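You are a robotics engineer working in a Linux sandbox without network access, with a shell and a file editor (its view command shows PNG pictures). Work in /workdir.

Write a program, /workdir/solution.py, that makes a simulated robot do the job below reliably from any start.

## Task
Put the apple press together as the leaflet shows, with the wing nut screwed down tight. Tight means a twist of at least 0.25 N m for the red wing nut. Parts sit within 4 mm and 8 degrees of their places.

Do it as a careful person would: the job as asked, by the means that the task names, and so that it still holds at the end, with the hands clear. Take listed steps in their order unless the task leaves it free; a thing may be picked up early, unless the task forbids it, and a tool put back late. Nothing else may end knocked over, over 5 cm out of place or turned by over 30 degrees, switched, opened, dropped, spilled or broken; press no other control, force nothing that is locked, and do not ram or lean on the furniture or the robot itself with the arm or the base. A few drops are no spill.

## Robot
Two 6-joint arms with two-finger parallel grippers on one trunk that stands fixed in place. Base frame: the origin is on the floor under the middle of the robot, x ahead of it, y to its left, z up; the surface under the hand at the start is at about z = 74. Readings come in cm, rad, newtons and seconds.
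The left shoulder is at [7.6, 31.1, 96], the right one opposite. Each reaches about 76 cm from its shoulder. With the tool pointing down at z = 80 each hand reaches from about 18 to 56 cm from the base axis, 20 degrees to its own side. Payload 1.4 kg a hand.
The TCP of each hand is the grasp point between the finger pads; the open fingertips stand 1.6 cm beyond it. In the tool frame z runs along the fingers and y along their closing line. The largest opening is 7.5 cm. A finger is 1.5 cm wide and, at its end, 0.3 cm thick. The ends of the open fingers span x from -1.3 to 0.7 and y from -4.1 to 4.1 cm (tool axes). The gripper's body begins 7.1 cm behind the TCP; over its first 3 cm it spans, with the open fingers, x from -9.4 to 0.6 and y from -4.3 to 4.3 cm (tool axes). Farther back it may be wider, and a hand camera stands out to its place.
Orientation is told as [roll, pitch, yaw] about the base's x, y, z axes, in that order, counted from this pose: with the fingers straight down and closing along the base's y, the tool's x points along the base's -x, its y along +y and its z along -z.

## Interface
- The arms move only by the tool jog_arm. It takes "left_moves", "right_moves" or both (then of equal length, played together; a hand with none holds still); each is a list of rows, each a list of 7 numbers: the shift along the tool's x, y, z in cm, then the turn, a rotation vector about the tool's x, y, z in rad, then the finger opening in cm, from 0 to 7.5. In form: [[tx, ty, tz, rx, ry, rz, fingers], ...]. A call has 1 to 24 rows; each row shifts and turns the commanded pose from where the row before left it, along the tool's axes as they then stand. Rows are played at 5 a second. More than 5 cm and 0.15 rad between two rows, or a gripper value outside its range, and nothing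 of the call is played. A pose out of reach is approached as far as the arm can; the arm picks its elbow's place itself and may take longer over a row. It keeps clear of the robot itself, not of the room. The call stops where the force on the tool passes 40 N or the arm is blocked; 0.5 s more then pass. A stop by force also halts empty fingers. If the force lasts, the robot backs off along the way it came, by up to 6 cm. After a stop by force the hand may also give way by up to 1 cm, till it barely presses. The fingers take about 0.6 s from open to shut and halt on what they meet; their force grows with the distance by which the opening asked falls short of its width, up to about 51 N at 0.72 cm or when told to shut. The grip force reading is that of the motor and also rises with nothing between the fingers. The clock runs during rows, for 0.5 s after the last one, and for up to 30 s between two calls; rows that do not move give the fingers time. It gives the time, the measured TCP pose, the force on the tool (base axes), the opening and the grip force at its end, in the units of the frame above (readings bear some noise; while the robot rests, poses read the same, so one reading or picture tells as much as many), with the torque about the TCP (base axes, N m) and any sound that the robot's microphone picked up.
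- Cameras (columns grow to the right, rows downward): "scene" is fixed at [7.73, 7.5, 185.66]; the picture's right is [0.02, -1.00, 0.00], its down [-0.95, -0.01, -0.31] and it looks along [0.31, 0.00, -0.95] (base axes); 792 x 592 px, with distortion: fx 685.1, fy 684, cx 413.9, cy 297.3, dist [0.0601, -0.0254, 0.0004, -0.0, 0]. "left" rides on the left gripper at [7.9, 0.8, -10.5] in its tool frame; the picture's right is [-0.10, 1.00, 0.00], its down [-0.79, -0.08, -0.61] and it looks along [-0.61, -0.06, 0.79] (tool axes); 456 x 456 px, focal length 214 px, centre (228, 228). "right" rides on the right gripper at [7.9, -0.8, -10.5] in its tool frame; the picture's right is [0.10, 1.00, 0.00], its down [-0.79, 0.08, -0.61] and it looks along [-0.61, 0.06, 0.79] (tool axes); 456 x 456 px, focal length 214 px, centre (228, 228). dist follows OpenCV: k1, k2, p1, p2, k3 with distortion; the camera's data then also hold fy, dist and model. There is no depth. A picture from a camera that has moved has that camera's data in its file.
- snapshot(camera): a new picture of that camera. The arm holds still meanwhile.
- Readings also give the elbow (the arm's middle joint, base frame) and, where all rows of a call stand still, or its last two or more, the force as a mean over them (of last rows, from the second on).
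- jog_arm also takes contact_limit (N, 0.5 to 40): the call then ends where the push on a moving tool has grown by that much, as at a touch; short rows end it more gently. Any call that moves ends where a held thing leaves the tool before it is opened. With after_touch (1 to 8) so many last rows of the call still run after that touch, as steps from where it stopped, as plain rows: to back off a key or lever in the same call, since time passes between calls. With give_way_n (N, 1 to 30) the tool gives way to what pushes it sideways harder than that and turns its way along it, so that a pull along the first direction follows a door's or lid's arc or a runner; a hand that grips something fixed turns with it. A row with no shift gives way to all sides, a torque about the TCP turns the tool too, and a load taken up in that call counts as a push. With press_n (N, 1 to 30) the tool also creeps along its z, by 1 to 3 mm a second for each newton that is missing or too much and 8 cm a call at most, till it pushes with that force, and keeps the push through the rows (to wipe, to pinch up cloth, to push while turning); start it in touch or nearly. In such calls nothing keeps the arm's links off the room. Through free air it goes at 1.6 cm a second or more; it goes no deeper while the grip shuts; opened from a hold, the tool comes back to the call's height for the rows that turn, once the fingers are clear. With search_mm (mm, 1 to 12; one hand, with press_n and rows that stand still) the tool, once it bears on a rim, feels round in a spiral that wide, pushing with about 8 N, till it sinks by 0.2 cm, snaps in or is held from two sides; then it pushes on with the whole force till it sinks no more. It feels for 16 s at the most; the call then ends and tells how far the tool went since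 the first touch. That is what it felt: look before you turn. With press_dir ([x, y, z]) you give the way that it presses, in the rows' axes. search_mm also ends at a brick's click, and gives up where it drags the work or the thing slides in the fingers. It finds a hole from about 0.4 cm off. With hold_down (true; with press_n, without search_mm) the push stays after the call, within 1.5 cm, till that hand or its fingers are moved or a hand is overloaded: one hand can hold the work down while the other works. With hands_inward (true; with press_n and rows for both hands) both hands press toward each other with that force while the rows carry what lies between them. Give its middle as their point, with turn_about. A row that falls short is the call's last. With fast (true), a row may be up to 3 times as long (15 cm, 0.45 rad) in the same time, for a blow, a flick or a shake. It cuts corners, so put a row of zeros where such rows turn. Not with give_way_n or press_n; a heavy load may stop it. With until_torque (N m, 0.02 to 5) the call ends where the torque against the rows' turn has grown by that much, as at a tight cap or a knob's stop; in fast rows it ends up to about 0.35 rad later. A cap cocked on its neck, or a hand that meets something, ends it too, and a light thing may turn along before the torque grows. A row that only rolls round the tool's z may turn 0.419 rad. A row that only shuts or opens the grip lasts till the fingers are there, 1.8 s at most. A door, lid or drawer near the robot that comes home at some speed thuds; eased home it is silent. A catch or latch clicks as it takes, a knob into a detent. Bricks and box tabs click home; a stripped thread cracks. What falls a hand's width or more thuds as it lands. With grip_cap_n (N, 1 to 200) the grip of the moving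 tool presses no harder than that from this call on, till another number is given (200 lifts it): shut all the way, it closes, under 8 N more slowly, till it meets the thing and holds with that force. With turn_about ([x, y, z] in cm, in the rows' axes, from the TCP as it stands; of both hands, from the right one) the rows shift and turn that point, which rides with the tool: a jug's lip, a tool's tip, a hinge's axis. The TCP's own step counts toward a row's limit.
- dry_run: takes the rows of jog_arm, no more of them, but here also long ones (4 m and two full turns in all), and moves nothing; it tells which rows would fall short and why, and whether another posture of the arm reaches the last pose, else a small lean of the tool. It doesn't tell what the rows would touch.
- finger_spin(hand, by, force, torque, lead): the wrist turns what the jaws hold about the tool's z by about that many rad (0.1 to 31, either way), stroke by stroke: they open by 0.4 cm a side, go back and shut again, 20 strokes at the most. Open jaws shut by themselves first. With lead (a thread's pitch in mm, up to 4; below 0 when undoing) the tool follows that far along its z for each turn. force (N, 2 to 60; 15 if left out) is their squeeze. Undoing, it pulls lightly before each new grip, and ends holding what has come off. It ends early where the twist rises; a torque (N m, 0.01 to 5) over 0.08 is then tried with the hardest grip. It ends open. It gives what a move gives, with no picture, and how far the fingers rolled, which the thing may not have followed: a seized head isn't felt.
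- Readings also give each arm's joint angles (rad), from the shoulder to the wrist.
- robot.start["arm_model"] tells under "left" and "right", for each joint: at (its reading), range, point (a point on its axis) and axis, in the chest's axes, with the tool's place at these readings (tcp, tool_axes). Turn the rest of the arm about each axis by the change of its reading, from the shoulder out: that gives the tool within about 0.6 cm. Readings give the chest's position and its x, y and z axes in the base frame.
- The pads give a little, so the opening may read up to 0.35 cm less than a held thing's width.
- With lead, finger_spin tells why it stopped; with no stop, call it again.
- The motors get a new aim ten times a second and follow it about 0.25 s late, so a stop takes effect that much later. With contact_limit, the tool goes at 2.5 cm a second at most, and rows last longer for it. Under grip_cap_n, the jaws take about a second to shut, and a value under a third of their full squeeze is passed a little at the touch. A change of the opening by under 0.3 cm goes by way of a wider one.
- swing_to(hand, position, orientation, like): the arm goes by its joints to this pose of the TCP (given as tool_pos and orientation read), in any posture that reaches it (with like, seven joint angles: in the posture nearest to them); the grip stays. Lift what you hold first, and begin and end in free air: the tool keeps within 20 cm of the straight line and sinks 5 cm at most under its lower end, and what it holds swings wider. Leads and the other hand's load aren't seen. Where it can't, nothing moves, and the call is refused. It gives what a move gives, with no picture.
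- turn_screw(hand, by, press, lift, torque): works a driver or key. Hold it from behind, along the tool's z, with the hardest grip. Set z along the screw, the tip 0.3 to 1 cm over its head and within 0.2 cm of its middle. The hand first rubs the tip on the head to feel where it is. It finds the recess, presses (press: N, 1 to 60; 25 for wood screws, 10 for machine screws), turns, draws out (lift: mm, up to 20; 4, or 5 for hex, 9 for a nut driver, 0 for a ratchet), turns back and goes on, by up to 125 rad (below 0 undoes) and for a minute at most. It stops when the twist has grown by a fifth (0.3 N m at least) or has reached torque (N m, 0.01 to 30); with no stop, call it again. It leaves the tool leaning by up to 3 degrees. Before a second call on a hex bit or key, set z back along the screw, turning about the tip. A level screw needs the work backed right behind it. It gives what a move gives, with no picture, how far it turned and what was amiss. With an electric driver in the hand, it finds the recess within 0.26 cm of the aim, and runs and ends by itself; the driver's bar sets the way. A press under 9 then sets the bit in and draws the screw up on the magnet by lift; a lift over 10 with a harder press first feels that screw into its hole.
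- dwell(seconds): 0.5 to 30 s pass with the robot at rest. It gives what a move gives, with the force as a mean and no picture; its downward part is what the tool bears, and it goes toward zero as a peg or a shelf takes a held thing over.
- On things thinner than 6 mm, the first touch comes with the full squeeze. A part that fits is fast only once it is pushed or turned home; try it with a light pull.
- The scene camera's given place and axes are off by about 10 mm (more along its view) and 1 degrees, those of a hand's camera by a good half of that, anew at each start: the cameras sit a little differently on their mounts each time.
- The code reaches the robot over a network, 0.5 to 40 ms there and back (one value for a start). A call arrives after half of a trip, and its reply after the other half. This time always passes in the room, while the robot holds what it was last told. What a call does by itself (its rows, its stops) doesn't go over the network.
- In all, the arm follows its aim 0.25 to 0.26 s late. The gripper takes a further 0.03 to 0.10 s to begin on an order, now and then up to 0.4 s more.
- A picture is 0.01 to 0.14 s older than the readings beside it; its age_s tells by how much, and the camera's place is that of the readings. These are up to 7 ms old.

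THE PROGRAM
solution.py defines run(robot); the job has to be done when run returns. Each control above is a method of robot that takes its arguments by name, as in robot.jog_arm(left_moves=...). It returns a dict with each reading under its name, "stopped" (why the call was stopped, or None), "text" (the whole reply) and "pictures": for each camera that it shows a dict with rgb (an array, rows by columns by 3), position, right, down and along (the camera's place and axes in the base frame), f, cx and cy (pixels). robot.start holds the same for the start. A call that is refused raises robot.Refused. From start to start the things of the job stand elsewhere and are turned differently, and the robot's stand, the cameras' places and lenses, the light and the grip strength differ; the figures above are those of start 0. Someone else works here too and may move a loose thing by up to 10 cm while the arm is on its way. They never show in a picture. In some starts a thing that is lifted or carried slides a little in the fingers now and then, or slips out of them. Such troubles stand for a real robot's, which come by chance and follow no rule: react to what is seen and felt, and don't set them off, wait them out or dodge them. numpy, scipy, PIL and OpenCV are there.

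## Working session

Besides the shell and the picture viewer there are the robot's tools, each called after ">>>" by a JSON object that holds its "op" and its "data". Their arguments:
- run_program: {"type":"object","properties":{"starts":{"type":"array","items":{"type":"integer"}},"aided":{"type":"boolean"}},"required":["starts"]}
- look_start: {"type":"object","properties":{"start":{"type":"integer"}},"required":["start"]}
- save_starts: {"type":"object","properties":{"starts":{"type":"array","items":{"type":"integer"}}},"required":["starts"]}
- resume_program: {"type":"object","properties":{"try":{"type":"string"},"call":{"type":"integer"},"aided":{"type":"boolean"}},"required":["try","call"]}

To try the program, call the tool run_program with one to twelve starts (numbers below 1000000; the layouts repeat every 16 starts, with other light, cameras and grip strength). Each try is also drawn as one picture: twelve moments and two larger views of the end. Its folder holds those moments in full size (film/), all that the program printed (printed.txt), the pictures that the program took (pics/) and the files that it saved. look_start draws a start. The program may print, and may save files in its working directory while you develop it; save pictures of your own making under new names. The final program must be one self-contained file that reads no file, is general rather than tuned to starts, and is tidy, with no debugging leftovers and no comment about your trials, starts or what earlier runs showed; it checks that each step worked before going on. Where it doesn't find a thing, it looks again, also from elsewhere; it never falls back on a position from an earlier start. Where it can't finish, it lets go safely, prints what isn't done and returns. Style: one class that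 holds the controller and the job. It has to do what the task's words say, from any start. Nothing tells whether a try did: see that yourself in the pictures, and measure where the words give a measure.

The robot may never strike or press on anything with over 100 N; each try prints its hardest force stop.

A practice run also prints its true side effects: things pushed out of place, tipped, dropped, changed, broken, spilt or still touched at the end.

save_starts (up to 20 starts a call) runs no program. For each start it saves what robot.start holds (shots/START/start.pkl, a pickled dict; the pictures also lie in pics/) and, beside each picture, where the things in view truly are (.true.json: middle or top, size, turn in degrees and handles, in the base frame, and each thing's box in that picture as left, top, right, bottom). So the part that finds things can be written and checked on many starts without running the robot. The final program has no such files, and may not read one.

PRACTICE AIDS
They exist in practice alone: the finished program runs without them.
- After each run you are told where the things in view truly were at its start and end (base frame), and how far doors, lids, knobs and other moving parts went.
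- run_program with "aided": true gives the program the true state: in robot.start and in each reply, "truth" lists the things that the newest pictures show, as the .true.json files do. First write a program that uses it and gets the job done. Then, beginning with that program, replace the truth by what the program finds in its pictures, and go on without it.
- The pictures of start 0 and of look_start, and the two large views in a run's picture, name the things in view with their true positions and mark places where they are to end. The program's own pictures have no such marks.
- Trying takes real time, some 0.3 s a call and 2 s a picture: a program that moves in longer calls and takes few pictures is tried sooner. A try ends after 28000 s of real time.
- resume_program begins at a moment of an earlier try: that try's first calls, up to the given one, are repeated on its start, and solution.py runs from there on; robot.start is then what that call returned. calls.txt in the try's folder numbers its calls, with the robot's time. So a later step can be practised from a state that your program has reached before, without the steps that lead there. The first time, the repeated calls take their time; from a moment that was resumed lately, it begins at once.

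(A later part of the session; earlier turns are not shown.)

```bash
cd /workdir && ./build.sh x9.py && cat src/c_job.py
```

```text
# ---------------------------------------------------------------- grips

TABLE_SOLID = box(pose((55, 0, TABLE - 5)), (45, 70, 5))
TRUNK = [box(pose((3, 0, 86.3)), (12, 41, 3)), *(tube(pose((6, 30 * side, 0)), 5.7, 89, 101) for side in (1, -1))]
FURNITURE = [TABLE_SOLID] + TRUNK
UNEXPLORED = box(pose((65, 0, TABLE)), (35, 35, SPINDLE_TOP - TABLE))  # kept out of till the base is found


def grip(point, heading, tilt, width, cost=0.0, pad=0.0, roll=0.0):
    """A way to hold a part: the tool's pose on it, with the pads `pad` beyond the TCP on the point."""
    frame = tool(point, heading, tilt * DEG) @ upright(0, 0, -pad, roll)
    return SimpleNamespace(frame=frame, width=width, cost=cost + ((min(abs(tilt), 75) - 25) / 25) ** 2)


def any_grips(point, heading, width, cost=0.0):
    """Grips from all sides, for a part that has fallen over."""
    return [grip(point, heading, tilt, width, cost + 6 * pad, pad)
            for tilt in range(-120, 151, 15) for pad in (0.6, 1.3, 1.6)]


GRIPS = {
    "stave": [grip((0, 0, 4.3), 0, tilt, 2.8, 0.5) for tilt in range(10, 76, 5)]
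             + [grip((0, -back, 4.3), np.pi / 2, tilt, 1.2, back) for tilt in range(10, 76, 5) for back in (0, 0.5)],
    "hoop": [grip((0, side * 5.9, 1.25), 0, tilt, 2.4, pad=0.7) for tilt in range(5, 56, 5) for side in (1, -1)],
    "plate": [grip((0, 0, 3.2), 0, tilt, 4.0, pad=0.7) for tilt in range(10, 66, 5)],
    "spacer": [grip((0, 0, 2.3), 0, tilt, 5.2, pad=0.7) for tilt in range(10, 66, 5)],
    "collar": [grip((0, 0, 0.95), 0, tilt, 3.6, pad=1.1) for tilt in range(10, 61, 5)],
    "nut": [grip((0, 0, 1.3), askew * DEG, tilt, 2.5, abs(askew) / 5, 0.7)
            for tilt in range(10, 61, 5) for askew in (0, -15, 15)],
}
RESCUE_GRIPS = {
    "stave": [hold for z in (4.0, 1.5) for hold in any_grips((0, 0, z), 0, 2.8) + any_grips((0, 0, z), np.pi / 2, 1.2)]
             + [hold for z in (4.0, 1.5) for askew in (0.4, -0.4) for hold in any_grips((0, 0, z), askew, 2.9, 25)],
    "hoop": any_grips((0, 5.9, 1.0), 0, 2.4) + any_grips((0, -5.9, 1.0), 0, 2.4),
    "plate": any_grips((0, 0, 3.2), 0, 4.0)
             + [grip((-3.6, 0, 0.9), 0, 90, 1.8, 4, 0.7, side * np.pi / 2) for side in (1, -1)],
    "spacer": any_grips((0, 0, 2.0), 0, 5.2),
    "collar": any_grips((0, 0, 0.7), 0, 3.6),
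    "nut": any_grips((0, 0, 2.1), np.pi / 2, 5.95) + any_grips((0, 0, 1.0), 0, 2.5)
           + any_grips((0, 0, 1.0), 0.5, 2.5, 8) + any_grips((0, 0, 1.0), -0.5, 2.5, 8),
}
# The leans, in degrees, at which a part may be left on the table. From all but the last it comes to stand.
REST_LEANS = {"stave": (0, 90), "hoop": (0, 20, 40, 90), "plate": (0, 20, 45, 90), "spacer": (0, 15, 30, 90),
              "collar": (0, 20, 45, 90), "nut": (0, 15, 30, 90)}
STROKE_GRIPS = [grip((0, 0, 1.45), 0, tilt, 2.5, pad=0.7) for tilt in range(20, 71, 5)]
# Offsets, backward and sideways, at which a part is tried in turn.
TRIES = 0.14 * np.array([(0, 0), (0, 0), (0, 0), (1, 0), (-1, 0), (0, 0),
                         (2, 0), (-2, 0), (0, 1), (0, -1), (3, 0), (-3, 0)])
# How much of the tool's error each step of a descent takes back: in free air, and once the part is guided.
FREELY, GUIDED = np.full(6, 0.6), 0.2 * np.array([1, 1, 0, 1, 1, 1])
FIRST_TURN, TIGHT = 40 * DEG, 0.45
OUTLOOKS = np.array(list(product((27, 45, 63), (-36, -12, 12, 36), [TABLE + 2.0])))  # points that cover the table
SLACK = 1.3  # by how much the fingers open wider than a part that they go for
PATIENCE = 10  # how often a step is tried
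NO_WAY, DEAD_END, RELAY = SimpleNamespace(cost=np.inf), 1000.0, 18.0


def strain(hand, frame, rise, room):
    """The cost of working at a pose and `rise` above it, with so much room round the hand."""
    comfort = ease(hand, frame)
    comfort = comfort if comfort < 0 else min(comfort, ease(hand, shifted(frame, rise * UP)))
    if comfort < 0:
        return np.inf
    twist = 1 - frame[:3, 1] @ turn(2, bearing(hand, frame[:3, 3]))[:, 1]
    squeeze = 8 * np.maximum(0, 0.8 - room) ** 2 + 150 * np.maximum(0, 0.1 - room)
    return np.where(room > -0.25, 4 * max(0, 1 - comfort) ** 2 + squeeze + 0.3 * twist, np.inf)


def room_at(hand, frame, opening, solids, guard=0.0):
    """The gap round a hand and its forearm. All of the hand but its fingers' ends counts as bigger by `guard`."""
    balls = hand_balls(opening)
    balls[:, 3] += guard * (balls[:, 2] < -3)
    return gap(arm_balls(hand, frame, balls), solids, 1.0)


def slid_to(gripped, seen):
    """How a part lies in the hand after sliding between the pads from one pose as far toward another as they allow."""
    return small(steps(seen @ inverse(gripped)) * [1, 0, 1, 0, 1, 0]) @ gripped


def drawn_off(frame, height):
    """A pose of the tool raised along its pads."""
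    return shifted(frame, height * unit(UP - frame[2, 1] * frame[:3, 1]))


# ---------------------------------------------------------------- controller and job

# What is calibrated on the way: the base's place, the scene camera's mount and, for each arm, the joints'
# zeros, their sag, the shoulder's place and the camera's mount.
ERRORS = {"base": slice(0, 3), "scene": slice(3, 9), "left": slice(9, 27), "right": slice(27, 45)}
DEVIATIONS = np.repeat([2.0, 0.1, 1.0, 0.015] + 2 * [0.03, 0.0003, 0.25, 0.45, 0.01],
                       [2, 1, 3, 3] + 2 * [6, 3, 3, 3, 3])
UNMODELLED = spread(0.08, 0.003)


class ApplePress:
    """Calibrates the arms on the press's base, finds the parts and puts them together."""

    def __init__(self, robot):
        self.robot, self.reading = robot, robot.start
        self.random = np.random.default_rng(0)
        self.aim = {hand: self.read(hand) for hand in HANDS}
        self.aim_known = dict.fromkeys(HANDS, False)
        self.opening = dict.fromkeys(HANDS, OPEN)
        self.mount = {hand: inverse(self.read(hand)) @ view_of(robot.start["pictures"][hand]).given for hand in HANDS}
        self.errors, self.doubt, self.sightings = np.zeros(len(DEVIATIONS)), np.diag(DEVIATIONS**2), []
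        self.first_base, self.tabletop = HERE, None
        self.things = [SimpleNamespace(kind=kind, frame=None, last=None, taken=None, slot=None, place=None, hand=None)
                       for kind in [*FIXTURES, *(target.kind for target in PLACES)]]
        self.base, self.leaflet, self.rack = self.things[:3]
        self.parts = self.things[3:]
        self.hoop, self.nut = self.parts[len(SOCKETS)], self.parts[-1]
        for stave, slot in zip(self.parts, RACK_PLACES):
            stave.slot = slot
        self.misses, self.tight = Counter(), False

    # ------------------------------------------------------------ where the hands and things are

    def read(self, hand):
        rotation = Rotation.from_euler("xyz", self.reading[hand + "_orientation"]).as_matrix()
        return pose(self.reading[hand + "_tool_pos"], rotation @ np.diag([-1.0, 1.0, -1.0]))

    def corrected(self, hand, frame, errors=None):
        """The true pose of the tool for a pose as it is read."""
        own = (self.errors if errors is None else errors)[ERRORS[hand]]
        q = joints(hand, frame)[0]
        levers = (carry(frame, (-3, 0, -10)) - chain(hand, q)[1][:3]) @ turn(2, q[0])[:, 0] - [35, 20, 8]
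        return shifted(forward(hand, q + own[:6] + np.r_[0, own[6:9] * levers, 0, 0]), own[9:12])

    def as_read(self, hand, frame):
        """The pose that is read when the tool truly is at the given one."""
        guess = frame
        for _ in range(4):
            guess = guess @ inverse(self.corrected(hand, guess)) @ frame
        return guess

    def where(self, hand):
        return self.corrected(hand, self.read(hand))

    def width(self, hand):
        return float(self.reading[hand + "_gripper_width"])

    def pose_of(self, thing):
        return self.where(thing.hand) @ thing.in_hand if thing.hand else thing.frame

    def solids(self, *without):
        """The things as solids, as far as it is known where they are."""
        wanted = [thing for thing in self.things if all(thing is not other for other in without)]
        return [solid for thing in wanted if thing.frame is not None
                for solid in put(self.pose_of(thing), SOLIDS[thing.kind])]

    def twins(self, thing):
        return self.solids(thing, *(other for other in self.things if other.kind != thing.kind))

    def arm(self, hand):
        """An arm as it stands in a camera's way."""
        return arm_solids(hand, self.where(hand)) + hand_screens(self.where(hand), self.width(hand))

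    def load(self, hand):
        return [thing for thing in self.parts if thing.hand == hand]

    def obstacles(self, hand):
        other = self.where(OTHER[hand])
        things = [UNEXPLORED] if self.base.frame is None else self.solids(*self.load(hand))
        return FURNITURE + things + arm_solids(OTHER[hand], other) + put(other, [FINGERS])

    def balls(self, hand):
        """Balls on the hand and on what it holds, in the tool frame."""
        load = [placed(thing.in_hand, SKINS[thing.kind]) for thing in self.load(hand)]
        return np.vstack([hand_balls(max(self.width(hand), self.opening[hand]))] + load)

    def racked(self):
        return [thing for thing in self.parts if thing.slot is not None]

    def loose(self, kind):
        return [thing for thing in self.parts if thing.kind == kind and thing.place is None]

    def open_places(self):
        """The numbers of the places that may be filled next."""
        free = sorted(set(range(len(PLACES))) - {thing.place for thing in self.parts})
        return [number for number in free if number < len(SOCKETS)] or free[:1]

    def note(self, thing, frame):
        """Notes where a thing is; None where it is lost."""
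        if thing.frame is not None:
            thing.last = self.pose_of(thing)[:3, 3]
        thing.frame, thing.hand, thing.place = frame, None, None
        if thing is self.rack:
            for stave in self.racked():
                stave.frame = None if frame is None else frame @ stave.slot

    def judge(self, thing):
        """Tells, and notes, whether a part sits in one of the places that are next."""
        for number in self.open_places():
            target = PLACES[number]
            off = carry(inverse(self.base.frame @ target.frame), thing.frame[:3, 3])
            low, high = (NUT_SEAT - NUT_START - 0.2, 0.1) if thing is self.nut else (-0.5, 0.4)
            if target.kind == thing.kind and np.hypot(*off[:2]) < target.play and low < off[2] < high \
                    and lean_of(thing.frame) < 0.1:
                thing.place = number
                if thing.kind not in ("hoop", "nut"):
                    thing.frame = self.base.frame @ target.frame
        return thing.place is not None

    # ------------------------------------------------------------ moving

    def play(self, hand, frames, **options):
        """Takes the commanded pose through the frames, one to a row. Tells whether it got to the last."""
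        for first in range(0, len(frames), 24):
            part = frames[first:first + 24]
            rows = [[*map(float, steps(inverse(before) @ after)), float(self.opening[hand])]
                    for before, after in zip([self.aim[hand]] + part, part)]
            self.reading = self.robot.jog_arm(**{hand + "_moves": rows}, **options)
            lost = [thing for thing in self.load(hand)
                    if self.width(hand) < thing.width - 0.5 or "left the tool" in self.reading["text"]]
            for thing in lost:
                self.note(thing, None)
            if lost or self.reading["stopped"] or "out of reach" in self.reading["text"]:
                self.aim[hand], self.aim_known[hand] = self.read(hand), False
                return False
            self.aim[hand] = part[-1]
        return True

    def glide(self, hand, nudge, pace=1.0, **options):
        """Moves the commanded pose along a straight line, by `pace` cm to a row."""
        count = int(max(np.linalg.norm(nudge[:3]) / pace, np.linalg.norm(nudge[3:]) / min(0.05 * pace, 0.12))) + 1
        frames = [nudged(self.aim[hand], np.asarray(nudge) * k / count) for k in range(1, count + 1)]
        return self.play(hand, frames + frames[-1:], **options)

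    def steer(self, hand, frame, gain=1.0, pace=1.0, **options):
        """Moves the commanded pose by what separates the tool from a true pose."""
        return self.glide(hand, gain * nudge_between(self.read(hand), self.as_read(hand, frame)), pace, **options)

    def rise(self, hand, height, pace=1.0, **options):
        return self.steer(hand, shifted(self.where(hand), height * UP), 1.0, pace, **options)

    def anchor(self, hand):
        """Gives the arm its commanded pose outright, as a stop leaves it unknown."""
        frame = self.aim[hand]
        angles = Rotation.from_matrix(frame[:3, :3] @ np.diag([-1.0, 1.0, -1.0])).as_euler("xyz")
        try:
            self.reading = self.robot.swing_to(hand=hand, position=frame[:3, 3].tolist(), orientation=angles.tolist())
            self.aim_known[hand] = True
        except self.robot.Refused:
            self.aim[hand] = self.read(hand)

    def travel(self, hand, frame):
        """Goes through free air to a true pose, keeping low with a load. Tells whether it got there."""
        if not self.aim_known[hand]:
            self.anchor(hand)
        corners = route(hand, self.corrected(hand, self.aim[hand]), frame, self.balls(hand), self.obstacles(hand),
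                        0.15 * len(self.load(hand)), self.random)
        if corners is None:
            return False
        frames = paced([self.aim[hand]] + [self.as_read(hand, corner) for corner in corners[1:]])
        return self.play(hand, frames + frames[-1:])

    def fingers(self, hand, opening):
        self.opening[hand] = float(np.clip(opening, 0, OPEN))
        self.play(hand, 3 * [self.aim[hand]])

    def park(self, hand):
        frame = tool((24, 47 * SIDE[hand], 104), 0.7 * SIDE[hand], 15 * DEG)
        for _ in range(3):
            if np.linalg.norm(nudge_between(self.where(hand), frame)) < 3 or self.travel(hand, frame):
                return
            self.rise(hand, 3.0, contact_limit=15)

    # ------------------------------------------------------------ seeing

    def camera(self, view, errors):
        """The true pose of the camera that took a picture."""
        own = errors[ERRORS[view.name]]
        if view.name == "scene":
            return view.given @ small(own)
        mount = self.mount[view.name]
        return self.corrected(view.name, view.given @ inverse(mount), errors) @ mount @ small(own[12:])

    def picture(self, name):
        view = view_of(self.robot.snapshot(camera=name)["pictures"][name])
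        view.name = name
        view.frame = self.camera(view, self.errors)
        return view

    def tool_in(self, view):
        return self.corrected(view.name, view.given @ inverse(self.mount[view.name]))

    def screens(self, view, *without):
        """What may stand in the way of a camera that has just taken a picture."""
        own = [] if view.name == "scene" else hand_screens(self.tool_in(view), self.width(view.name))
        arms = [solid for hand in HANDS if hand != view.name for solid in self.arm(hand)]
        return self.solids(*without) + own + arms + TRUNK

    def base_at(self, errors):
        x, y, yaw = errors[ERRORS["base"]]
        return nudged(self.first_base, np.array([x, y, 0, 0, 0, yaw]))

    def misfit(self, view, seen, errors, frame=None):
        """The nudge from the base, or from a fixed frame, to where the camera has seen it."""
        return nudge_between(self.base_at(errors) if frame is None else frame, self.camera(view, errors) @ seen)

    def slope(self, view, seen, frame=None):
        slope, here = np.zeros((6, len(self.errors))), self.misfit(view, seen, self.errors, frame)
        for k in np.r_[ERRORS["base"], ERRORS[view.name]]:
            errors = self.errors + 1e-3 * DEVIATIONS * (np.arange(len(self.errors)) == k)
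            slope[:, k] = (self.misfit(view, seen, errors, frame) - here) / (1e-3 * DEVIATIONS[k])
        return slope

    def blur(self, view, frame):
        """How far off a fixed frame may show in a picture, as a covariance."""
        slope = self.slope(view, inverse(view.frame) @ frame, frame)
        return slope @ self.doubt @ slope.T + UNMODELLED

    def learn(self, view, found):
        """Brings the calibration in line with one more sighting of the base."""
        seen = inverse(view.frame) @ found.frame
        self.sightings.append((SimpleNamespace(name=view.name, given=view.given), seen, self.slope(view, seen),
                               np.linalg.inv(found.doubt + UNMODELLED)))
        for attempt in range(5):
            firmness, pull = np.diag(DEVIATIONS**-2), -self.errors / DEVIATIONS**2
            for old, old_seen, slope, weight in self.sightings:
                misfit = self.misfit(old, old_seen, self.errors)
                weight = weight / (1 + (misfit @ weight @ misfit / 25 if attempt > 1 else 0))
                firmness, pull = firmness + slope.T @ weight @ slope, pull - slope.T @ weight @ misfit
            self.doubt = np.linalg.inv(firmness)
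            self.errors = self.errors + self.doubt @ pull
        self.base.frame, view.frame = self.base_at(self.errors), self.camera(view, self.errors)

    def see_base(self, view, pressing=False):
        """The base's pose as a picture has it, or None. Pressing bends the arm, so nothing is learnt then."""
        slope = self.slope(view, inverse(view.frame) @ self.base.frame)
        doubt = slope @ self.doubt @ slope.T + (12 if pressing else 2) * UNMODELLED
        found = fit(view, self.base.frame, base_shape, doubt, self.screens(view, self.base))
        if found.share < 0.5 or found.count < 50:
            return None
        seen = inverse(view.frame) @ found.frame
        if not pressing and found.share > 0.55:
            self.learn(view, found)
        return view.frame @ seen

    def shape(self, thing):
        if thing is self.rack:
            return shape_of([RACK_SOLID] + [box(stave.slot, STAVE) for stave in self.racked()], 0.6)
        return base_shape if thing is self.base else shape_of(SOLIDS[thing.kind], 0.9 if thing is self.leaflet else 0.3)

    def fit_thing(self, view, thing, frame, doubt):
        screens = self.screens(view, thing, *(self.racked() if thing is self.rack else []))
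        found = fit(view, frame, self.shape(thing), doubt + self.blur(view, frame), screens)
        found.good = found.share > {"rack": 0.43, "leaflet": 0.6}.get(thing.kind, 0.52) and found.count > 25
        return found

    def eye(self, hand, frame):
        return carry(frame, self.mount[hand][:3, 3])

    def vantages(self, hand, target, reach):
        """Free poses from which a hand's camera has the target in view below its fingers."""
        obstacles, things, balls, found = self.obstacles(hand), FURNITURE + self.solids(), self.balls(hand), []
        for _ in range(1500):
            heading, tilt = bearing(hand, target) + self.random.uniform(-1, 1), self.random.uniform(5, 55) * DEG
            frame = tool((0, 0, 0), heading, tilt)
            sight = (frame @ self.mount[hand])[:3, :3] @ [self.random.uniform(-0.2, 0.2), -0.36, 0.93]
            frame = shifted(frame, target - self.random.uniform(*reach) * sight - self.eye(hand, frame))
            if ease(hand, frame) > 0.6 and gap(arm_balls(hand, frame, balls), obstacles, 5) > 4 \
                    and not hidden(things, self.eye(hand, frame), (target - 3 * sight)[None])[0]:
                found.append(frame)
            if len(found) == 40:
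                break
        return found

    def viewpoints(self, hand, target, reach, count, parallax=0.0):
        """Some vantages that differ in their postures and, weighted by `parallax`, in their lines of sight."""
        found = self.vantages(hand, target, reach)
        sights = [parallax * unit(self.eye(hand, frame) - target) * [1, 1, 0.5] for frame in found]
        postures = np.reshape([np.r_[joints(hand, frame)[0], sight] for frame, sight in zip(found, sights)], (-1, 9))
        apart, chosen = np.linalg.norm(postures - postures.sum(0) / max(len(found), 1), axis=1), []
        for _ in range(min(count, len(found))):
            best = apart.argmax() if chosen else apart.argmin()
            chosen.append(found[best])
            fresh = np.linalg.norm(postures - postures[best], axis=1)
            apart = np.minimum(apart, fresh) if len(chosen) > 1 else fresh
        return chosen

    def looks(self, target, reach, count):
        """Yields pictures of a target by the hands' cameras, the nearer hand's first."""
        for hand in sorted(HANDS, key=lambda hand: -SIDE[hand] * target[1]):
            self.park(OTHER[hand])
            self.fingers(hand, OPEN)
            for frame in self.viewpoints(hand, target, reach, count, 10.0):
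                self.park(OTHER[hand])
                if self.travel(hand, frame):
                    yield self.picture(hand)

    def outlooks(self, near=None):
        """Yields pictures of the table: the scene camera's, then the hands' of a point near by and of all the rest.

        What the scene camera sees least of comes first.
        """
        for hand in HANDS:
            self.park(hand)
        view = self.picture("scene")
        around, screens = np.array(list(product(range(-4, 9, 2), range(-12, 13, 2), [0]))), self.screens(view)
        spots = sorted(OUTLOOKS, key=lambda spot: shown(view, spot + around, screens).sum())
        yield view
        for spot in spots if near is None else [np.r_[near[:2], RING_TOP]] + spots:
            yield from self.looks(spot, (28, 40), 1)

    # ------------------------------------------------------------ finding

    def find(self, view, thing):
        """Looks all over a picture for a thing that stands on the table."""
        screens = self.screens(view, thing, *(self.racked() if thing is self.rack else []))
        height = RING_TOP if thing is self.base else TABLE
        turns = HALF_TURNS if thing is self.rack and len(self.racked()) < len(SOCKETS) else [HERE]
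        spots = [leaflet_spot(view, self.base.frame)] if thing is self.leaflet \
            else candidates(colour_map(view, thing.kind, screens), thing.kind)
        fits = [self.fit_thing(view, thing, upright(*spot[:2, 3], height, yaw_of(spot)) @ turned,
                               spread((0.6, 0.6, 0.05), (0.003, 0.003, 0.1))) for spot in spots for turned in turns]
        found = max([found for found in fits if found.good], key=lambda found: found.merit, default=None)
        if found:
            self.note(thing, on_table(view, found.frame, height))

    def survey(self, needed, welcome=()):
        """Looks round till the base and the needed things are found standing; finds others on the way."""
        for view in self.outlooks():
            if self.base.frame is None:
                self.find(view, self.base)
                if self.base.frame is None:
                    continue
                self.first_base = self.base.frame
            self.see_base(view)
            for thing in [*needed, *welcome]:
                if thing.frame is None:
                    self.find(view, thing)
            if all(thing.frame is not None for thing in needed):
                return
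        for thing in self.things[:len(FIXTURES)]:
            if thing.frame is None:
                raise RuntimeError(f"the {thing.kind} is nowhere to be seen")

    def count_in(self, tally, view, thing):
        view.screens = self.screens(view, thing)
        view.match = colour_match(view, thing.kind, view.screens)
        if thing.kind == "plate":  # its hub has the base's colour
            view.match = np.maximum(view.match, colour_match(view, "base", view.screens).clip(-1, 0))
        alike = self.solids(*([] if thing is self.hoop else [self.base, self.hoop]))
        vote(tally, view, self.twins(thing), alike, self.tabletop)

    def homes(self, thing):
        """The poses that are made for a part, and the one that it was last taken from."""
        places = [PLACES[number] for number in self.open_places()]
        homes = [self.base.frame @ target.frame for target in places if target.kind == thing.kind]
        if thing.kind == "stave":
            homes += [self.rack.frame @ slot for slot in RACK_PLACES
                      if all(slot is not other.slot for other in self.parts)]
        return homes + [thing.taken] * (thing.taken is not None)

    def recognise(self, thing, tally, spot, views):
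        """The pose near a spot in which a part has its colour and fits the edges of two pictures or more, or None."""
        ball = np.r_[spot, 0][None]
        homes = [frame for frame in self.homes(thing) if gap(ball, put(frame, SOLIDS[thing.kind]), 5) < 4]
        best, blurs = (0.0, None), [self.blur(view, pose(spot)) for view in views]
        for frame in homes + guesses(tally, thing.kind, spot, self.random):
            doubt, merits = spread(0.45, 0.12), {}
            for k in 2 * list(range(len(views)))[::-1]:
                found = fit(views[k], frame, self.shape(thing), doubt + blurs[k], views[k].screens)
                if found.count > 25:
                    frame, doubt = found.frame, 4 * found.doubt + spread(0.12, 0.01)
                    colour = colour_at(views[k], thing.kind, frame)
                    own = colour > -0.2 and not mistaken(views[k], thing.kind, frame, self.twins(thing))
                    merits[k] = (found.merit + 0.2 * colour) * (found.share > 0.5 and own)
                    if found.share < 0.4:
                        break
            else:
                at_home = any(np.linalg.norm((frame - home)[:3, 3]) < 1.5 and lean_of(frame) < 0.2 for home in homes)
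                merit = sum(merits.values()) + 0.2 * at_home
                if np.count_nonzero(list(merits.values())) > 1 and merit > best[0] \
                        and (at_home or borne(thing.kind, frame, FURNITURE + self.solids(self.leaflet))):
                    best = merit, frame
        return best[1]

    def inspect(self, thing, tally, spot):
        """Looks closely at a spot from several sides. Tells whether the part is there, and notes how it lies."""
        views = []
        for view in self.looks(spot, (18, 25), 3):
            self.count_in(tally, view, thing)
            views.append(view)
            nearest, votes = likeliest(tally, spot, 8)
            if votes < 0.15:
                break
            frame = self.recognise(thing, tally, nearest, views[-3:]) if len(views) > 1 else None
            if frame is not None:
                frame = frame @ FLIPS.get(thing.kind, HERE) if frame[2, 2] < 0 else frame
                level = upright(*frame[:3, 3], yaw_of(frame)) if lean_of(frame) < 0.1 else frame
                over = placed(level, SKINS[thing.kind])[:, 2].min() - TABLE
                self.note(thing, shifted(level, -over * UP) if over < 0.4 else frame)
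                return True
        return False

    def hunt(self, thing):
        """Looks for a lost part, however it may lie, wherever the pictures agree on its colour."""
        last = self.base.frame[:3, 3] if thing.last is None else thing.last
        tally, tried = new_tally([TABLE_SOLID] + self.solids()), []
        for view in self.outlooks(last):
            self.count_in(tally, view, thing)
            for _ in range(2):
                spot, votes = likeliest(tally, last, np.inf, tried)
                if votes > 0.3:
                    tried.append(spot)
                    if self.inspect(thing, tally, spot):
                        self.judge(thing)
                        return
        raise RuntimeError(f"a {thing.kind} is nowhere to be seen")

    def calibrate(self, hand):
        seen = 0
        self.park(OTHER[hand])
        for frame in self.viewpoints(hand, self.base.frame[:3, 3], (19, 30), 12):
            if seen < 6 and self.travel(hand, frame):
                seen += self.see_base(self.picture(hand)) is not None
        self.park(hand)
        if seen < 3:
            raise RuntimeError(f"the {hand} hand can't make out the base")

    def begin(self):
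        """Finds the things and calibrates both arms."""
        for hand in HANDS:
            here = self.read(hand)
            if here[2, 3] < 98:
                self.steer(hand, tool((*here[:2, 3], 99), 0, 15 * DEG), pace=2.5)
        fixtures, others = [self.leaflet, self.rack], self.parts[len(SOCKETS):]
        self.survey(fixtures, others)
        for hand in HANDS[::-1]:
            self.calibrate(hand)
        view = self.picture("scene")
        self.see_base(view)
        for thing in fixtures + others:
            self.note(thing, None)
        for thing in fixtures + others:
            self.find(view, thing)
        if any(thing.frame is None for thing in self.things):
            self.survey(fixtures + others)
        outlines = np.vstack([skin(solid)[:, :2] for solid in self.solids(self.leaflet)])
        self.tabletop = cv2.convexHull(outlines.astype(np.float32))
```

```bash
cd /workdir && cat src/d_job.py src/z_run.py
```

```text
    # ------------------------------------------------------------ picking up and setting down

    def best_pick(self, hand, thing, hold, rest=None):
        """The cost of taking a part with a grip, where it is or from a rest, and the turn of its frame that suits."""
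        rest = thing.frame if rest is None else rest
        flips = [HERE] + [FLIPS[kind] for kind in FLIPS if kind == thing.kind and lean_of(rest) > 1]
        obstacles, best = FURNITURE + self.solids(thing), (np.inf, HERE)
        for flip, turned in product(flips, TURNS[thing.kind]):
            frame = rest @ flip @ turned @ hold.frame
            if frame[2, 2] < -0.1 and ease(hand, frame) > 0:
                room = room_at(hand, frame, hold.width + SLACK - 0.1, obstacles, 0.3)
                cost = strain(hand, frame, 3.5, room) + DEAD_END * (room < -0.1)
                best = (float(cost), flip @ turned) if cost < best[0] else best
        return best[0] + 3 * self.misses[hand, hold.frame.tobytes()], best[1]

    def see_part(self, view, thing):
        """Notes where a part is that is about to be taken. The rack tells that for its staves, unless they lean."""
        target = self.rack if thing.slot is not None else thing
        frame = upright(*target.frame[:2, 3], TABLE, yaw_of(target.frame)) if target is self.rack else target.frame
        lean = 0.004 if lean_of(frame) < 0.03 else 0.02
        found = self.fit_thing(view, target, frame, spread((0.5, 0.5, 0.1), (lean, lean, 0.04)))
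        self.note(target, found.frame if found.good else None)
        if found.good and target is self.rack:
            doubts = [spread(0.12, (0.02, lean, 0.01), thing.frame[:3, :3], -3 * UP) for lean in (0.01, 0.09)]
            straight, leaning = (fit(view, thing.frame, self.shape(thing), doubt, self.screens(view, thing))
                                 for doubt in doubts)
            if leaning.share > 0.45 and leaning.merit > straight.merit + 0.1:
                thing.frame = leaning.frame
        return found.good

    def pick(self, way):
        """Takes a part with a grip. Tells whether the hand has it."""
        hand, thing, hold = way.hand, way.thing, way.hold
        turned = self.best_pick(hand, thing, hold)[1]
        self.park(OTHER[hand])
        self.fingers(hand, hold.width + SLACK)
        if not self.travel(hand, drawn_off(thing.frame @ turned @ hold.frame, 3.6)):
            return False
        for _ in range(3):
            before = thing.frame
            if not self.see_part(self.picture(hand), thing):
                return False
            goal = thing.frame @ turned @ hold.frame
            self.steer(hand, drawn_off(goal, 2.9))
            if np.linalg.norm(thing.frame[:3, 3] - before[:3, 3]) < 1.0:
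                break
        if self.steer(hand, goal, 1.0, 0.6, contact_limit=15):
            self.steer(hand, goal, 0.7)
        if self.where(hand)[2, 3] < goal[2, 3] + 0.5:
            self.fingers(hand, 0)
        if not -0.45 < self.width(hand) - hold.width < 0.3:
            self.fingers(hand, hold.width + SLACK)
            self.withdraw(hand, put(thing.frame, SOLIDS[thing.kind]), 3.5)
            racked, thing.slot = thing.slot is not None, None
            for missed in [thing] + [self.rack] * racked:
                self.note(missed, None)
            return False
        thing.in_hand = thing.gripped = slid_to(inverse(hold.frame), inverse(self.where(hand)) @ thing.frame @ turned)
        thing.hand, thing.slot, thing.width, thing.taken = hand, None, self.width(hand), thing.frame
        thing.slid = thing.checked = False
        return self.rise(hand, 3.0, 0.5)

    def shows(self, hand, thing, frame):
        """Whether nothing hides a held part from its hand's camera when it is at a pose."""
        eye = self.eye(hand, frame @ inverse(thing.in_hand))
        return hidden(self.solids(thing), eye, placed(frame, SKINS[thing.kind])[:, :3]).mean() < 0.02

    def see_load(self, view, thing):
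        """Fits a held part in its hand's picture, as it was gripped or slid. False if it is in view but doesn't fit."""
        hand, screens, best = self.tool_in(view), self.screens(view, thing), None
        frame, axes, least = hand @ thing.gripped, turn(2, yaw_of(hand)), 0.35 if thing is self.nut else 0.42
        plain = thing is self.hoop or (thing.kind == "stave" and not thing.checked
                                       and self.shows(view.name, thing, frame))
        for handicap, shift, lean in ((0, (0.3, 0.1, 0.3), 0.03) if plain else (0, (0.1, 0.08, 0.07), 0.01),
                                      (0.12, (0.45, 0.1, 0.45), (0.05, 0.1, 0.02)),
                                      (0.2, (0.8, 0.1, 0.8), (0.08, 0.3, 0.03))):
            lean = np.minimum(lean, (1, 1, 0.005 if thing.kind == "stave" else 1))  # flat pads keep flat faces in line
            found = fit(view, frame, self.shape(thing), spread(shift, lean, axes, hand[:3, 3] - frame[:3, 3]), screens)
            if not handicap and found.count < 25:
                return True
            found.merit, found.slid = found.merit - handicap, handicap > 0
            best = found if best is None or found.merit > best.merit else best
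            if best.share > (least if thing.checked else 0.8):
                break
        if best.share > least:
            thing.in_hand, thing.slid = inverse(hand) @ best.frame, best.slid
            thing.gripped = slid_to(thing.gripped, thing.in_hand) if best.slid or plain else thing.gripped
        return best.share > least

    def cross_check(self, thing):
        """Has the other hand look at a held part from the side, as one camera can hardly tell how far off it is."""
        def aspect(frame):
            eye = self.eye(other, frame)
            sight = middle - eye
            return (1 - hidden(screens, eye, points).mean()) * np.linalg.norm(np.cross(sight, ray)) / (sight @ sight)

        hand, other, held = self.where(thing.hand), OTHER[thing.hand], self.pose_of(thing)
        points, screens = placed(held, SKINS[thing.kind])[:, :3], self.solids(thing) + self.arm(thing.hand)
        middle = points.mean(0)
        ray = unit(middle - self.eye(thing.hand, hand))
        across = unit(np.cross(UP, ray))
        axes = np.c_[ray, across, np.cross(ray, across)]
        doubt = spread((0.5, 0.05, 0.1), (0.01, 0.04, 0.01), axes, middle - held[:3, 3])
        self.fingers(other, OPEN)
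        for frame in sorted(self.vantages(other, middle, (15, 36)), key=aspect, reverse=True)[:3]:
            if self.travel(other, frame):
                view = self.picture(other)
                self.see_base(view)
                found = self.fit_thing(view, thing, self.pose_of(thing), doubt)
                if found.good:
                    step = carry(found.frame - self.pose_of(thing), carry(inverse(held), middle))
                    held = shifted(found.frame, (step @ ray) * ray - step)
                    thing.in_hand = inverse(self.where(thing.hand)) @ held
                    thing.gripped, thing.checked = slid_to(thing.gripped, thing.in_hand), True
                    break
        self.park(other)

    def lower(self, thing, goal, height, stride, gain, give=0.85):
        """Lowers a held part to a height over its goal, drawing it toward the goal's axis.

        Tells whether it got there without staying behind its orders by more than `give`.
        """
        def above(level):
            return self.as_read(hand, shifted(goal, level * UP) @ inverse(thing.in_hand))

        hand = thing.hand
        if not hand:
            return False
        ordered = self.pose_of(thing)[2, 3] - goal[2, 3]
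        while ordered > height + 0.03:
            step = np.clip(0.45 * (ordered - height), 0.12, stride) if gain is FREELY else stride
            following = max(height, ordered - step)
            due = above(ordered)
            nudge = nudge_between(due, above(following)) + gain * nudge_between(self.read(hand), due)
            ordered = following
            if not self.glide(hand, nudge, 0.25) or self.pose_of(thing)[2, 3] - goal[2, 3] - ordered > give:
                return False
        return True

    def withdraw(self, hand, solids, rise):
        """Raises the open hand along its pads, and on till none of the solids is between its fingers."""
        for height in (rise, 1.5, 1.5, 1.5, 1.5, 1.5):
            self.steer(hand, drawn_off(self.where(hand), height), 1.0, 0.7)
            if room_at(hand, self.where(hand), 0, solids) > 0.6:
                return

    def let_go(self, thing, frame, rise):
        hand, solids = thing.hand, put(self.pose_of(thing), SOLIDS[thing.kind])
        self.note(thing, frame)
        self.fingers(hand, self.width(hand) + 0.9)
        self.withdraw(hand, solids, rise)

    def best_rest(self, hand, thing, hold, then=None, limit=np.inf):
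        """The best free spot to leave a part on that is held like this: standing, about to, or else lying.

        `then` is the hand and the grip that are to take it from there. Costs over the limit are of no interest.
        """
        obstacles, best = FURNITURE + self.solids(thing), NO_WAY
        balls, heading = SKINS[thing.kind], np.arctan2(hold.frame[1, 2], hold.frame[0, 2])
        spots = [np.array([x, y, TABLE + 1.0, 0]) for x, y in GRID[::10, ::10].reshape(-1, 2)
                 if cv2.pointPolygonTest(self.tabletop, (x, y), True) > 2.5]
        spots.sort(key=lambda spot: np.hypot(spot[0] - 6, spot[1] - (0 if then else 30 * SIDE[hand])))
        size = np.linalg.norm(np.ptp(balls, axis=0)) / 2
        spots = [spot for spot in spots if gap(spot[None], obstacles[len(FURNITURE):], 20.0) > min(size, 7.2) + 1.0]
        headings = np.arange(-2.4, 2.5, 0.4)
        for (rank, spot), lean, askew in product(enumerate(spots[:20]), REST_LEANS[thing.kind], headings):
            price = (lean / 12) ** 2 + 0.2 * rank + abs(askew)
            attitude = turn(2, bearing(hand, spot) + askew) @ turn(1, lean * DEG) @ turn(2, -heading)
            rest = pose((*spot[:2], TABLE - (balls[:, :3] @ attitude[2]).min()), attitude)
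            frame = rest @ hold.frame
            if price < min(best.cost, limit) and ease(hand, frame) > 0:
                room = room_at(hand, frame, hold.width + 0.9, obstacles, 0.3)
                cost = price + strain(hand, frame, 3.5, room)
                cost += self.best_pick(then.hand, thing, then.hold, rest)[0] if then and cost < best.cost else 0
                best = SimpleNamespace(cost=cost, frame=rest) if cost < best.cost else best
        return best

    def set_down(self, thing, then=None):
        """Leaves a held part on the table. Tells whether it was put there."""
        hand = thing.hand
        rest = self.best_rest(hand, thing, SimpleNamespace(frame=inverse(thing.in_hand), width=thing.width), then)
        if rest is NO_WAY or not self.travel(hand, shifted(rest.frame, 3.0 * UP) @ inverse(thing.in_hand)):
            return False
        standing = lean_of(rest.frame) < 0.001
        self.see_load(self.picture(hand), thing)
        self.steer(hand, shifted(rest.frame, 1.6 * UP) @ inverse(thing.in_hand))
        self.lower(thing, rest.frame, 0.4, 0.5, FREELY)
        self.lower(thing, rest.frame, -0.4 if standing else 0.1, 0.3, GUIDED)
        if not thing.hand:
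            return False
        self.let_go(thing, rest.frame if standing else None, 3.5)
        return True

    def plan_move(self, thing, then=None):
        """The best way to take up a part that lies awkwardly, so that it can be left handier."""
        ways, best = [], NO_WAY
        for hand, hold in product(HANDS, GRIPS[thing.kind] + RESCUE_GRIPS[thing.kind] * (thing.slot is None)):
            cost = self.best_pick(hand, thing, hold)[0] + hold.cost
            ways.append(SimpleNamespace(cost=cost, thing=thing, hand=hand, hold=hold, then=then))
        for way in sorted(ways, key=lambda way: way.cost):
            if way.cost < best.cost:
                way.cost += self.best_rest(way.hand, thing, way.hold, then, best.cost - way.cost).cost
                best = way if way.cost < best.cost else best
        return best

    # ------------------------------------------------------------ putting in

    def plan_part(self, thing, number):
        """The best hand and grip for a round part, how it is turned in its place and how early it is let go."""
        target, best = PLACES[number], NO_WAY
        obstacles, is_nut = FURNITURE + self.solids(thing), thing is self.nut
        lowest = 0.25 if thing.kind == "hoop" else 0.0
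        levels = np.linspace(max(target.mouth - 1.3, lowest), lowest, int(target.mouth) + 1)
        for hand, hold in product(HANDS, GRIPS[thing.kind]):
            price, taken = self.best_pick(hand, thing, hold)
            for turned in ALL_TURNS[::3] if price + hold.cost < best.cost else []:
                seat = self.base.frame @ target.frame @ turned
                last = seat @ upright(0, 0, 0, -FIRST_TURN * is_nut) @ hold.frame
                if min(ease(hand, shifted(seat @ hold.frame, (target.mouth + 1.3) * UP)), ease(hand, last)) < 0:
                    continue
                swing = abs(wrap(yaw_of(seat) - yaw_of(thing.frame @ taken)))
                cramped = np.clip(-ease(hand, shifted(last, 3.8 * UP)), 0, 2)
                for level in levels:
                    frame = shifted(seat @ hold.frame, level * UP)
                    room = room_at(hand, frame, hold.width + 0.8, obstacles)
                    cost = strain(hand, frame, target.mouth + 1.3 - level, room)
                    if not np.isfinite(cost):
                        break
                    cost += price + hold.cost + 0.5 * level + 0.3 * swing + 6 * cramped
                    if cost < best.cost:
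                        best = SimpleNamespace(cost=cost, thing=thing, hand=hand, hold=hold, place=number,
                                               turned=turned, early=level)
        return best

    def plan_stave(self, staves):
        """The best way to set one of the staves, with the cost of then filling the other sockets in their best order.

        A stave that the hand can't get from the rack is to be brought by the other. The camera should see its foot.
        """
        free, loose = self.open_places(), self.loose("stave")
        seated = [box(self.base.frame @ SOCKETS[number], STAVE) for number in free]
        filled = (np.arange(1 << len(free))[:, None] >> np.arange(len(free))) & 1
        lasting, costs, ways = FURNITURE + self.solids(*loose), np.full(filled.shape, DEAD_END), []
        for hand, hold in product(HANDS, GRIPS["stave"]):
            picks = {id(stave): self.best_pick(hand, stave, hold)[0] for stave in loose}
            stave = min(staves, key=lambda stave: picks[id(stave)] - 0.2 * SIDE[hand] * stave.frame[1, 3])
            relayed = stave.slot is not None and picks[id(stave)] > RELAY
            waiting = [box(other.frame, STAVE) for other in loose if other is not stave]
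            usual = np.minimum(sorted(picks[id(other)] for other in self.racked() or loose)[:3], RELAY).mean()
< truncated lines 250-256 >
..., eye, foot).any() for other in seated] + hidden(lasting, eye, foot).any()
                price = hold.cost + (hand == "right") + 1.5 * early + 5 * (blind > 0)
                rooms = np.minimum(np.where(others, gaps(balls, seated, 1.0), 1.0).min(1), gap(balls, lasting, 1.0))
                costs[:, k] = np.minimum(costs[:, k], price + usual + strain(hand, frame, 2.8 - early, rooms))
                room = min(rooms[0], gap(np.vstack([balls, placed(seated[k].frame, SKINS["stave"])]), waiting, 1.0))
                cost = price[0] + (RELAY if relayed else picks[id(stave)]) + strain(hand, frame, 2.8 - early, room)
                ways.append(SimpleNamespace(cost=cost, thing=stave, hand=hand, hold=hold, place=free[k], turned=turned,
                                            early=early, relayed=relayed))
        to_go = np.zeros(len(filled))
        for state in range(len(filled) - 2, -1, -1):
            to_go[state] = min(costs[state, k] + to_go[state | 1 << k] for k in np.flatnonzero(1 - filled[state]))
        for way in ways:
            way.cost += to_go[1 << free.index(way.place)]
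        for way in sorted((way for way in ways if np.isfinite(way.cost)), key=lambda way: way.cost)[:6]:
            if way.relayed:
                near = max(staves, key=lambda stave: SIDE[way.hand] * stave.frame[1, 3])
                way = self.plan_move(near, way)
            if way is not NO_WAY:
                return way
        return NO_WAY

    def sight(self, way, pressing=False):
        """Looks at the held part and at the base. Gives the pose of the part's place, or None if the part is gone."""
        if not way.thing.hand:
            return None
        view = self.picture(way.hand)
        base = self.see_base(view, pressing)
        if not self.see_load(view, way.thing):
            return None
        return (self.base.frame if base is None else base) @ PLACES[way.place].frame @ way.turned

    def insert(self, way):
        """Starts the held part into its place, trying a little to this side and that. Gives the place's pose, or None.

        A stave that its neighbours would hide is first looked at from higher up.
        """
        def over(height):
            return shifted(goal, (mouth + 1.3 + height) * UP) @ inverse(thing.in_hand)

        hand, thing, mouth = way.hand, way.thing, PLACES[way.place].mouth
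        goal, depth = self.base.frame @ PLACES[way.place].frame @ way.turned, max(way.early, mouth - 1.7)
        lookout = next((height for height in range(9 if thing.kind == "stave" else 0) if ease(hand, over(height)) > 0
                        and self.shows(hand, thing, over(height) @ thing.in_hand)), 0)
        if not self.travel(hand, over(lookout)):
            return None
        for count, offset in enumerate(TRIES):
            goal = self.sight(way)
            if goal is not None and (thing.slid or count % 3 == (0 if thing is self.nut else 2)):
                self.cross_check(thing)
                goal = self.sight(way)
            if goal is not None and lookout:
                for height in np.linspace(lookout, 0, int(lookout / 3) + 2):
                    self.steer(hand, over(height))
                goal = self.sight(way)
            if goal is None:
                break
            goal = shifted(goal, turn(2, yaw_of(self.where(hand))) @ np.r_[offset, 0])
            self.steer(hand, over(-0.2))
            self.lower(thing, goal, mouth + 0.2, 0.35, FREELY)
            if thing is self.nut:
                if self.thread_on(goal):
                    return goal
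            elif self.lower(thing, goal, mouth - 0.75, 0.25, GUIDED, 0.45):
                self.lower(thing, goal, depth or -0.3, 0.35, GUIDED)
                seen = self.sight(way, pressing=True)
                if seen is not None and self.pose_of(thing)[2, 3] - seen[2, 3] < (mouth + depth) / 2:
                    return seen
            self.rise(hand, max(over(lookout)[2, 3] - self.where(hand)[2, 3], 0) + 0.4)
        return None

    def centre(self, way, goal):
        """Brings the hoop, which has play on the staves, onto the axis of the press."""
        for _ in range(5):
            miss = (goal - self.pose_of(way.thing))[:2, 3]
            if np.linalg.norm(miss) < 0.07:
                return
            self.glide(way.hand, np.r_[miss, 0, 0, 0, 0], 0.25)
            goal = self.sight(way, pressing=True)
            if goal is None:
                return

    def slide_down(self, way, goal):
        """Lowers a part along the spindle, toward the hoop's middle. If it catches, it is drawn to other sides."""
        hand, thing = way.hand, way.thing
        side = (self.hoop.frame - self.base.frame)[:3, 3] * [1, 1, 0] * (thing.kind == "plate")
        for count in range(7):
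            if self.lower(thing, shifted(goal, side), way.early or -0.4, 0.8, GUIDED):
                return
            self.rise(hand, 1.5)
            if not thing.hand:
                return
            side = 0.3 * turn(2, 2.4 * count)[:, 0]
            self.steer(hand, shifted(self.where(hand), side + (goal - self.pose_of(thing))[:3, 3] * [1, 1, 0]))

    def seated(self, way, level):
        """Looks whether a part that was let go at a level over its place sits there, or has sunk out of sight."""
        thing, target, view = way.thing, PLACES[way.place], self.picture(way.hand)
        base = self.see_base(view)
        drift = HERE if base is None else base @ inverse(self.base.frame)
        fits = [self.fit_thing(view, thing, shifted(drift @ thing.frame, height * UP), spread((0.12, 0.12, 0.4), 0.02))
                for height in np.linspace(0, level, int(max(level, 0) + 1.6))]
        found = max(fits, key=lambda found: found.merit)
        if found.good:
            self.note(thing, inverse(drift) @ found.frame)
        elif fits[0].count > 40 and fits[0].share < 0.4 and target.mouth < 7:
            self.note(thing, None)
            return False
        return self.judge(thing)

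    def install(self, way):
        """Brings a part to its place. Tells whether it then sits there."""
        thing = way.thing
        goal = self.insert(way) if self.pick(way) else None
        if goal is not None and thing.kind == "hoop":
            self.centre(way, goal)
        elif goal is not None and thing.kind not in ("stave", "nut"):
            self.slide_down(way, goal)
        if goal is None or not thing.hand:
            return False
        seat = self.base.frame @ PLACES[way.place].frame
        level = self.pose_of(thing)[2, 3] - seat[2, 3]
        clear = 0 if thing.kind in ("stave", "hoop") else SPINDLE_TOP + 3.0 - self.where(way.hand)[2, 3]
        self.let_go(thing, upright(*seat[:3, 3], yaw_of(self.pose_of(thing))), max(3.8, clear))
        return self.judge(thing) if thing is self.nut else self.seated(way, level)

    # ------------------------------------------------------------ the wing nut

    def swivel(self, hand, angle, pace, **options):
        """Turns the hand about the spindle, by `pace` to a row."""
        start, axis = self.where(hand), self.base.frame
        arc = [self.as_read(hand, axis @ upright(0, 0, 0, part) @ inverse(axis) @ start)
               for part in np.linspace(0, angle, int(abs(angle) / pace) + 2)]
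        return self.play(hand, [nudged(self.aim[hand], nudge_between(arc[0], frame)) for frame in arc[1:]], **options)

    def thread_on(self, goal):
        """Turns the held nut on the spindle's tip under a light push. Tells whether it then stands a light pull."""
        def lead():
            return (self.aim[hand] - self.read(hand))[2, 3]

        hand = self.nut.hand
        if not hand:
            return False
        free = lead()
        self.lower(self.nut, goal, -0.5, 0.3, GUIDED)
        self.swivel(hand, -FIRST_TURN, 4 * DEG)
        before = self.read(hand)[2, 3]
        while self.glide(hand, np.r_[0.25 * UP, 0, 0, 0], 0.3) and self.read(hand)[2, 3] < before + 0.7:
            if lead() > free + 0.7:
                return self.glide(hand, np.r_[-0.7 * UP, 0, 0, 0], 0.3)
        return False

    def plan_strokes(self):
        """The hand, its grip and the heading from which it best turns the nut by a quarter."""
        def cost(hand, hold, heading):
            return hold.cost + sum(strain(hand, upright(*self.nut.frame[:2, 3], NUT_SEAT, heading - part * DEG)
                                          @ hold.frame, 1.2, 1.0) for part in (-8, 45, 96))

        return min(product(HANDS, STROKE_GRIPS, np.arange(-60, 150, 5) * DEG), key=lambda way: cost(*way))

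    def see_nut(self, hand, unsure):
        """Notes how the nut on the spindle is turned and how high it is. Tells whether it shows."""
        view, doubt = self.picture(hand), spread((0.05, 0.05, 0.1), (0.003, 0.003, 0.15))
        turns = ALL_TURNS[:36:4] if unsure else [HERE]
        fits = [self.fit_thing(view, self.nut, self.nut.frame @ turned, doubt) for turned in turns]
        found = max(fits, key=lambda found: found.merit)
        if found.share > 0.42:
            self.nut.frame = upright(*found.frame[:3, 3], yaw_of(found.frame))
        return found.share > 0.42

    def stroke(self, hand, angle, twists):
        """Turns the held nut, in small steps once it bears, reading the twist at rest. Tells whether it is tight."""
        nut, before = self.nut, yaw_of(self.where(hand))
        running = np.median(twists or [0.1])
        pace = 7 * DEG if nut.frame[2, 3] > NUT_SEAT + 0.12 else 3 * DEG
        free = self.swivel(hand, -angle, pace, until_torque=0.3)
        twist = self.reading[hand + "_ft_torque"][2]
        if free and twist < running + 0.15:
            twists.append(twist)
        firm = 0
        for _ in range(0 if free else 60):
            if firm == 2 or wrap(before - yaw_of(self.where(hand))) > angle + 10 * DEG * firm:
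                break
            self.swivel(hand, -2 * DEG, DEG)
            firm = firm + 1 if self.reading[hand + "_ft_torque"][2] > running + TIGHT else 0
        turned = wrap(yaw_of(self.where(hand)) - before)
        nut.frame = nut.frame @ upright(0, 0, PITCH * turned / (2 * np.pi), turned)
        return firm == 2

    def screw_down(self):
        """Turns the nut down by quarters, holding it by hub and by wing tips in turn. Tells whether it is tight."""
        hand, hold, first = self.plan_strokes()
        self.park(OTHER[hand])
        self.fingers(hand, OPEN)
        nut, twists, unsure, tight, unseen = self.nut, [], True, False, 0
        if not self.travel(hand, shifted(upright(*nut.frame[:3, 3], first) @ hold.frame, 3.5 * UP)):
            return False
        for count in range(45):
            heading = first + 5 * DEG - (first + 5 * DEG - yaw_of(nut.frame)) % (np.pi / 2)
            frame = upright(*nut.frame[:3, 3], heading) @ hold.frame
            self.swivel(hand, wrap(yaw_of(frame) - yaw_of(self.where(hand))), 7 * DEG)
            self.steer(hand, frame, 0.8)
            by_hub = abs(wrap(heading - yaw_of(nut.frame), np.pi)) < 1
            if unsure or count % 4 < 2 and by_hub or nut.frame[2, 3] < NUT_SEAT + 0.03:
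                unseen = 0 if self.see_nut(hand, unsure) else unseen + 1
                unsure = abs(wrap(heading - yaw_of(nut.frame), np.pi / 2)) > 6 * DEG
                if unseen == 4:
                    self.note(nut, None)
                    break
                if unsure:
                    continue
            self.fingers(hand, 0)
            unsure = abs(self.width(hand) - (2.5 if by_hub else 5.95)) > 0.2
            tight = not unsure and self.stroke(hand, heading - first + 91 * DEG, twists)
            self.fingers(hand, OPEN)
            if tight:
                break
        self.rise(hand, 4.0)
        if tight and nut.frame[2, 3] > NUT_SEAT + 0.3:
            raise RuntimeError("the nut bears too high on the spindle")
        return tight

    # ------------------------------------------------------------ the job

    def advance(self):
        """Takes the next step of the leaflet, or first makes its part handier."""
        free = self.open_places()
        if not free:
            self.tight = self.screw_down()
            return
        kind, ways = PLACES[free[0]].kind, []
        singles = [[thing] for thing in self.loose(kind) if thing.slot is None]
        for things in singles + ([self.racked()] if self.racked() else []):
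            ways.append(self.plan_stave(things) if kind == "stave" else self.plan_part(things[0], free[0]))
            if ways[-1].cost >= DEAD_END and things[0].slot is None:
                ways.append(self.plan_move(things[0]))
            if ways[-1].cost < DEAD_END:
                break
        way = min(ways, key=lambda way: way.cost)
        if not np.isfinite(way.cost):
            raise RuntimeError(f"neither hand can get at the {kind}")
        worked = self.install(way) if hasattr(way, "place") else self.pick(way) and self.set_down(way.thing, way.then)
        self.misses[way.hand, way.hold.frame.tobytes()] += not worked

    def recover(self):
        """Frees the hands and finds whatever is lost."""
        for thing in self.parts:
            for _ in range(3):
                if thing.hand and not self.set_down(thing) and thing.hand:
                    self.rise(thing.hand, 2.0, contact_limit=15)
            if thing.hand:
                raise RuntimeError(f"there is no way to set the {thing.kind} down")
        if self.rack.frame is None:
            self.survey([self.rack])
        for thing in self.parts:
            if thing.frame is None:
                self.hunt(thing)

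    def build(self):
        self.begin()
        tries = Counter()
        while not self.tight:
            self.recover()
            done = sum(thing.place is not None for thing in self.parts)
            tries[done] += 1
            if tries[done] > PATIENCE:
                raise RuntimeError("the same step keeps going wrong")
            self.advance()

    def stand_clear(self):
        """Lowers whatever is held till it bears, lets it go and takes the hands away."""
        for hand in HANDS:
            for thing in self.load(hand):
                bottom = placed(self.pose_of(thing), SKINS[thing.kind])[:, 2].min()
                self.rise(hand, TABLE - 0.5 - bottom, contact_limit=8)
                if thing.hand:
                    self.let_go(thing, self.pose_of(thing), 4.0)
            self.park(hand)

    def undone(self):
        missing = Counter(thing.kind for thing in self.parts if thing.place is None)
        left = [f"{count} x {kind} not in place" for kind, count in missing.items()]
        return left if self.tight else left + ["nut not tight"]


def run(robot):
    press = ApplePress(robot)
    try:
        press.build()
    except (RuntimeError, robot.Refused) as trouble:
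        print(f"Stopped, as {trouble}. Not done: {', '.join(press.undone())}.")
    press.stand_clear()
```

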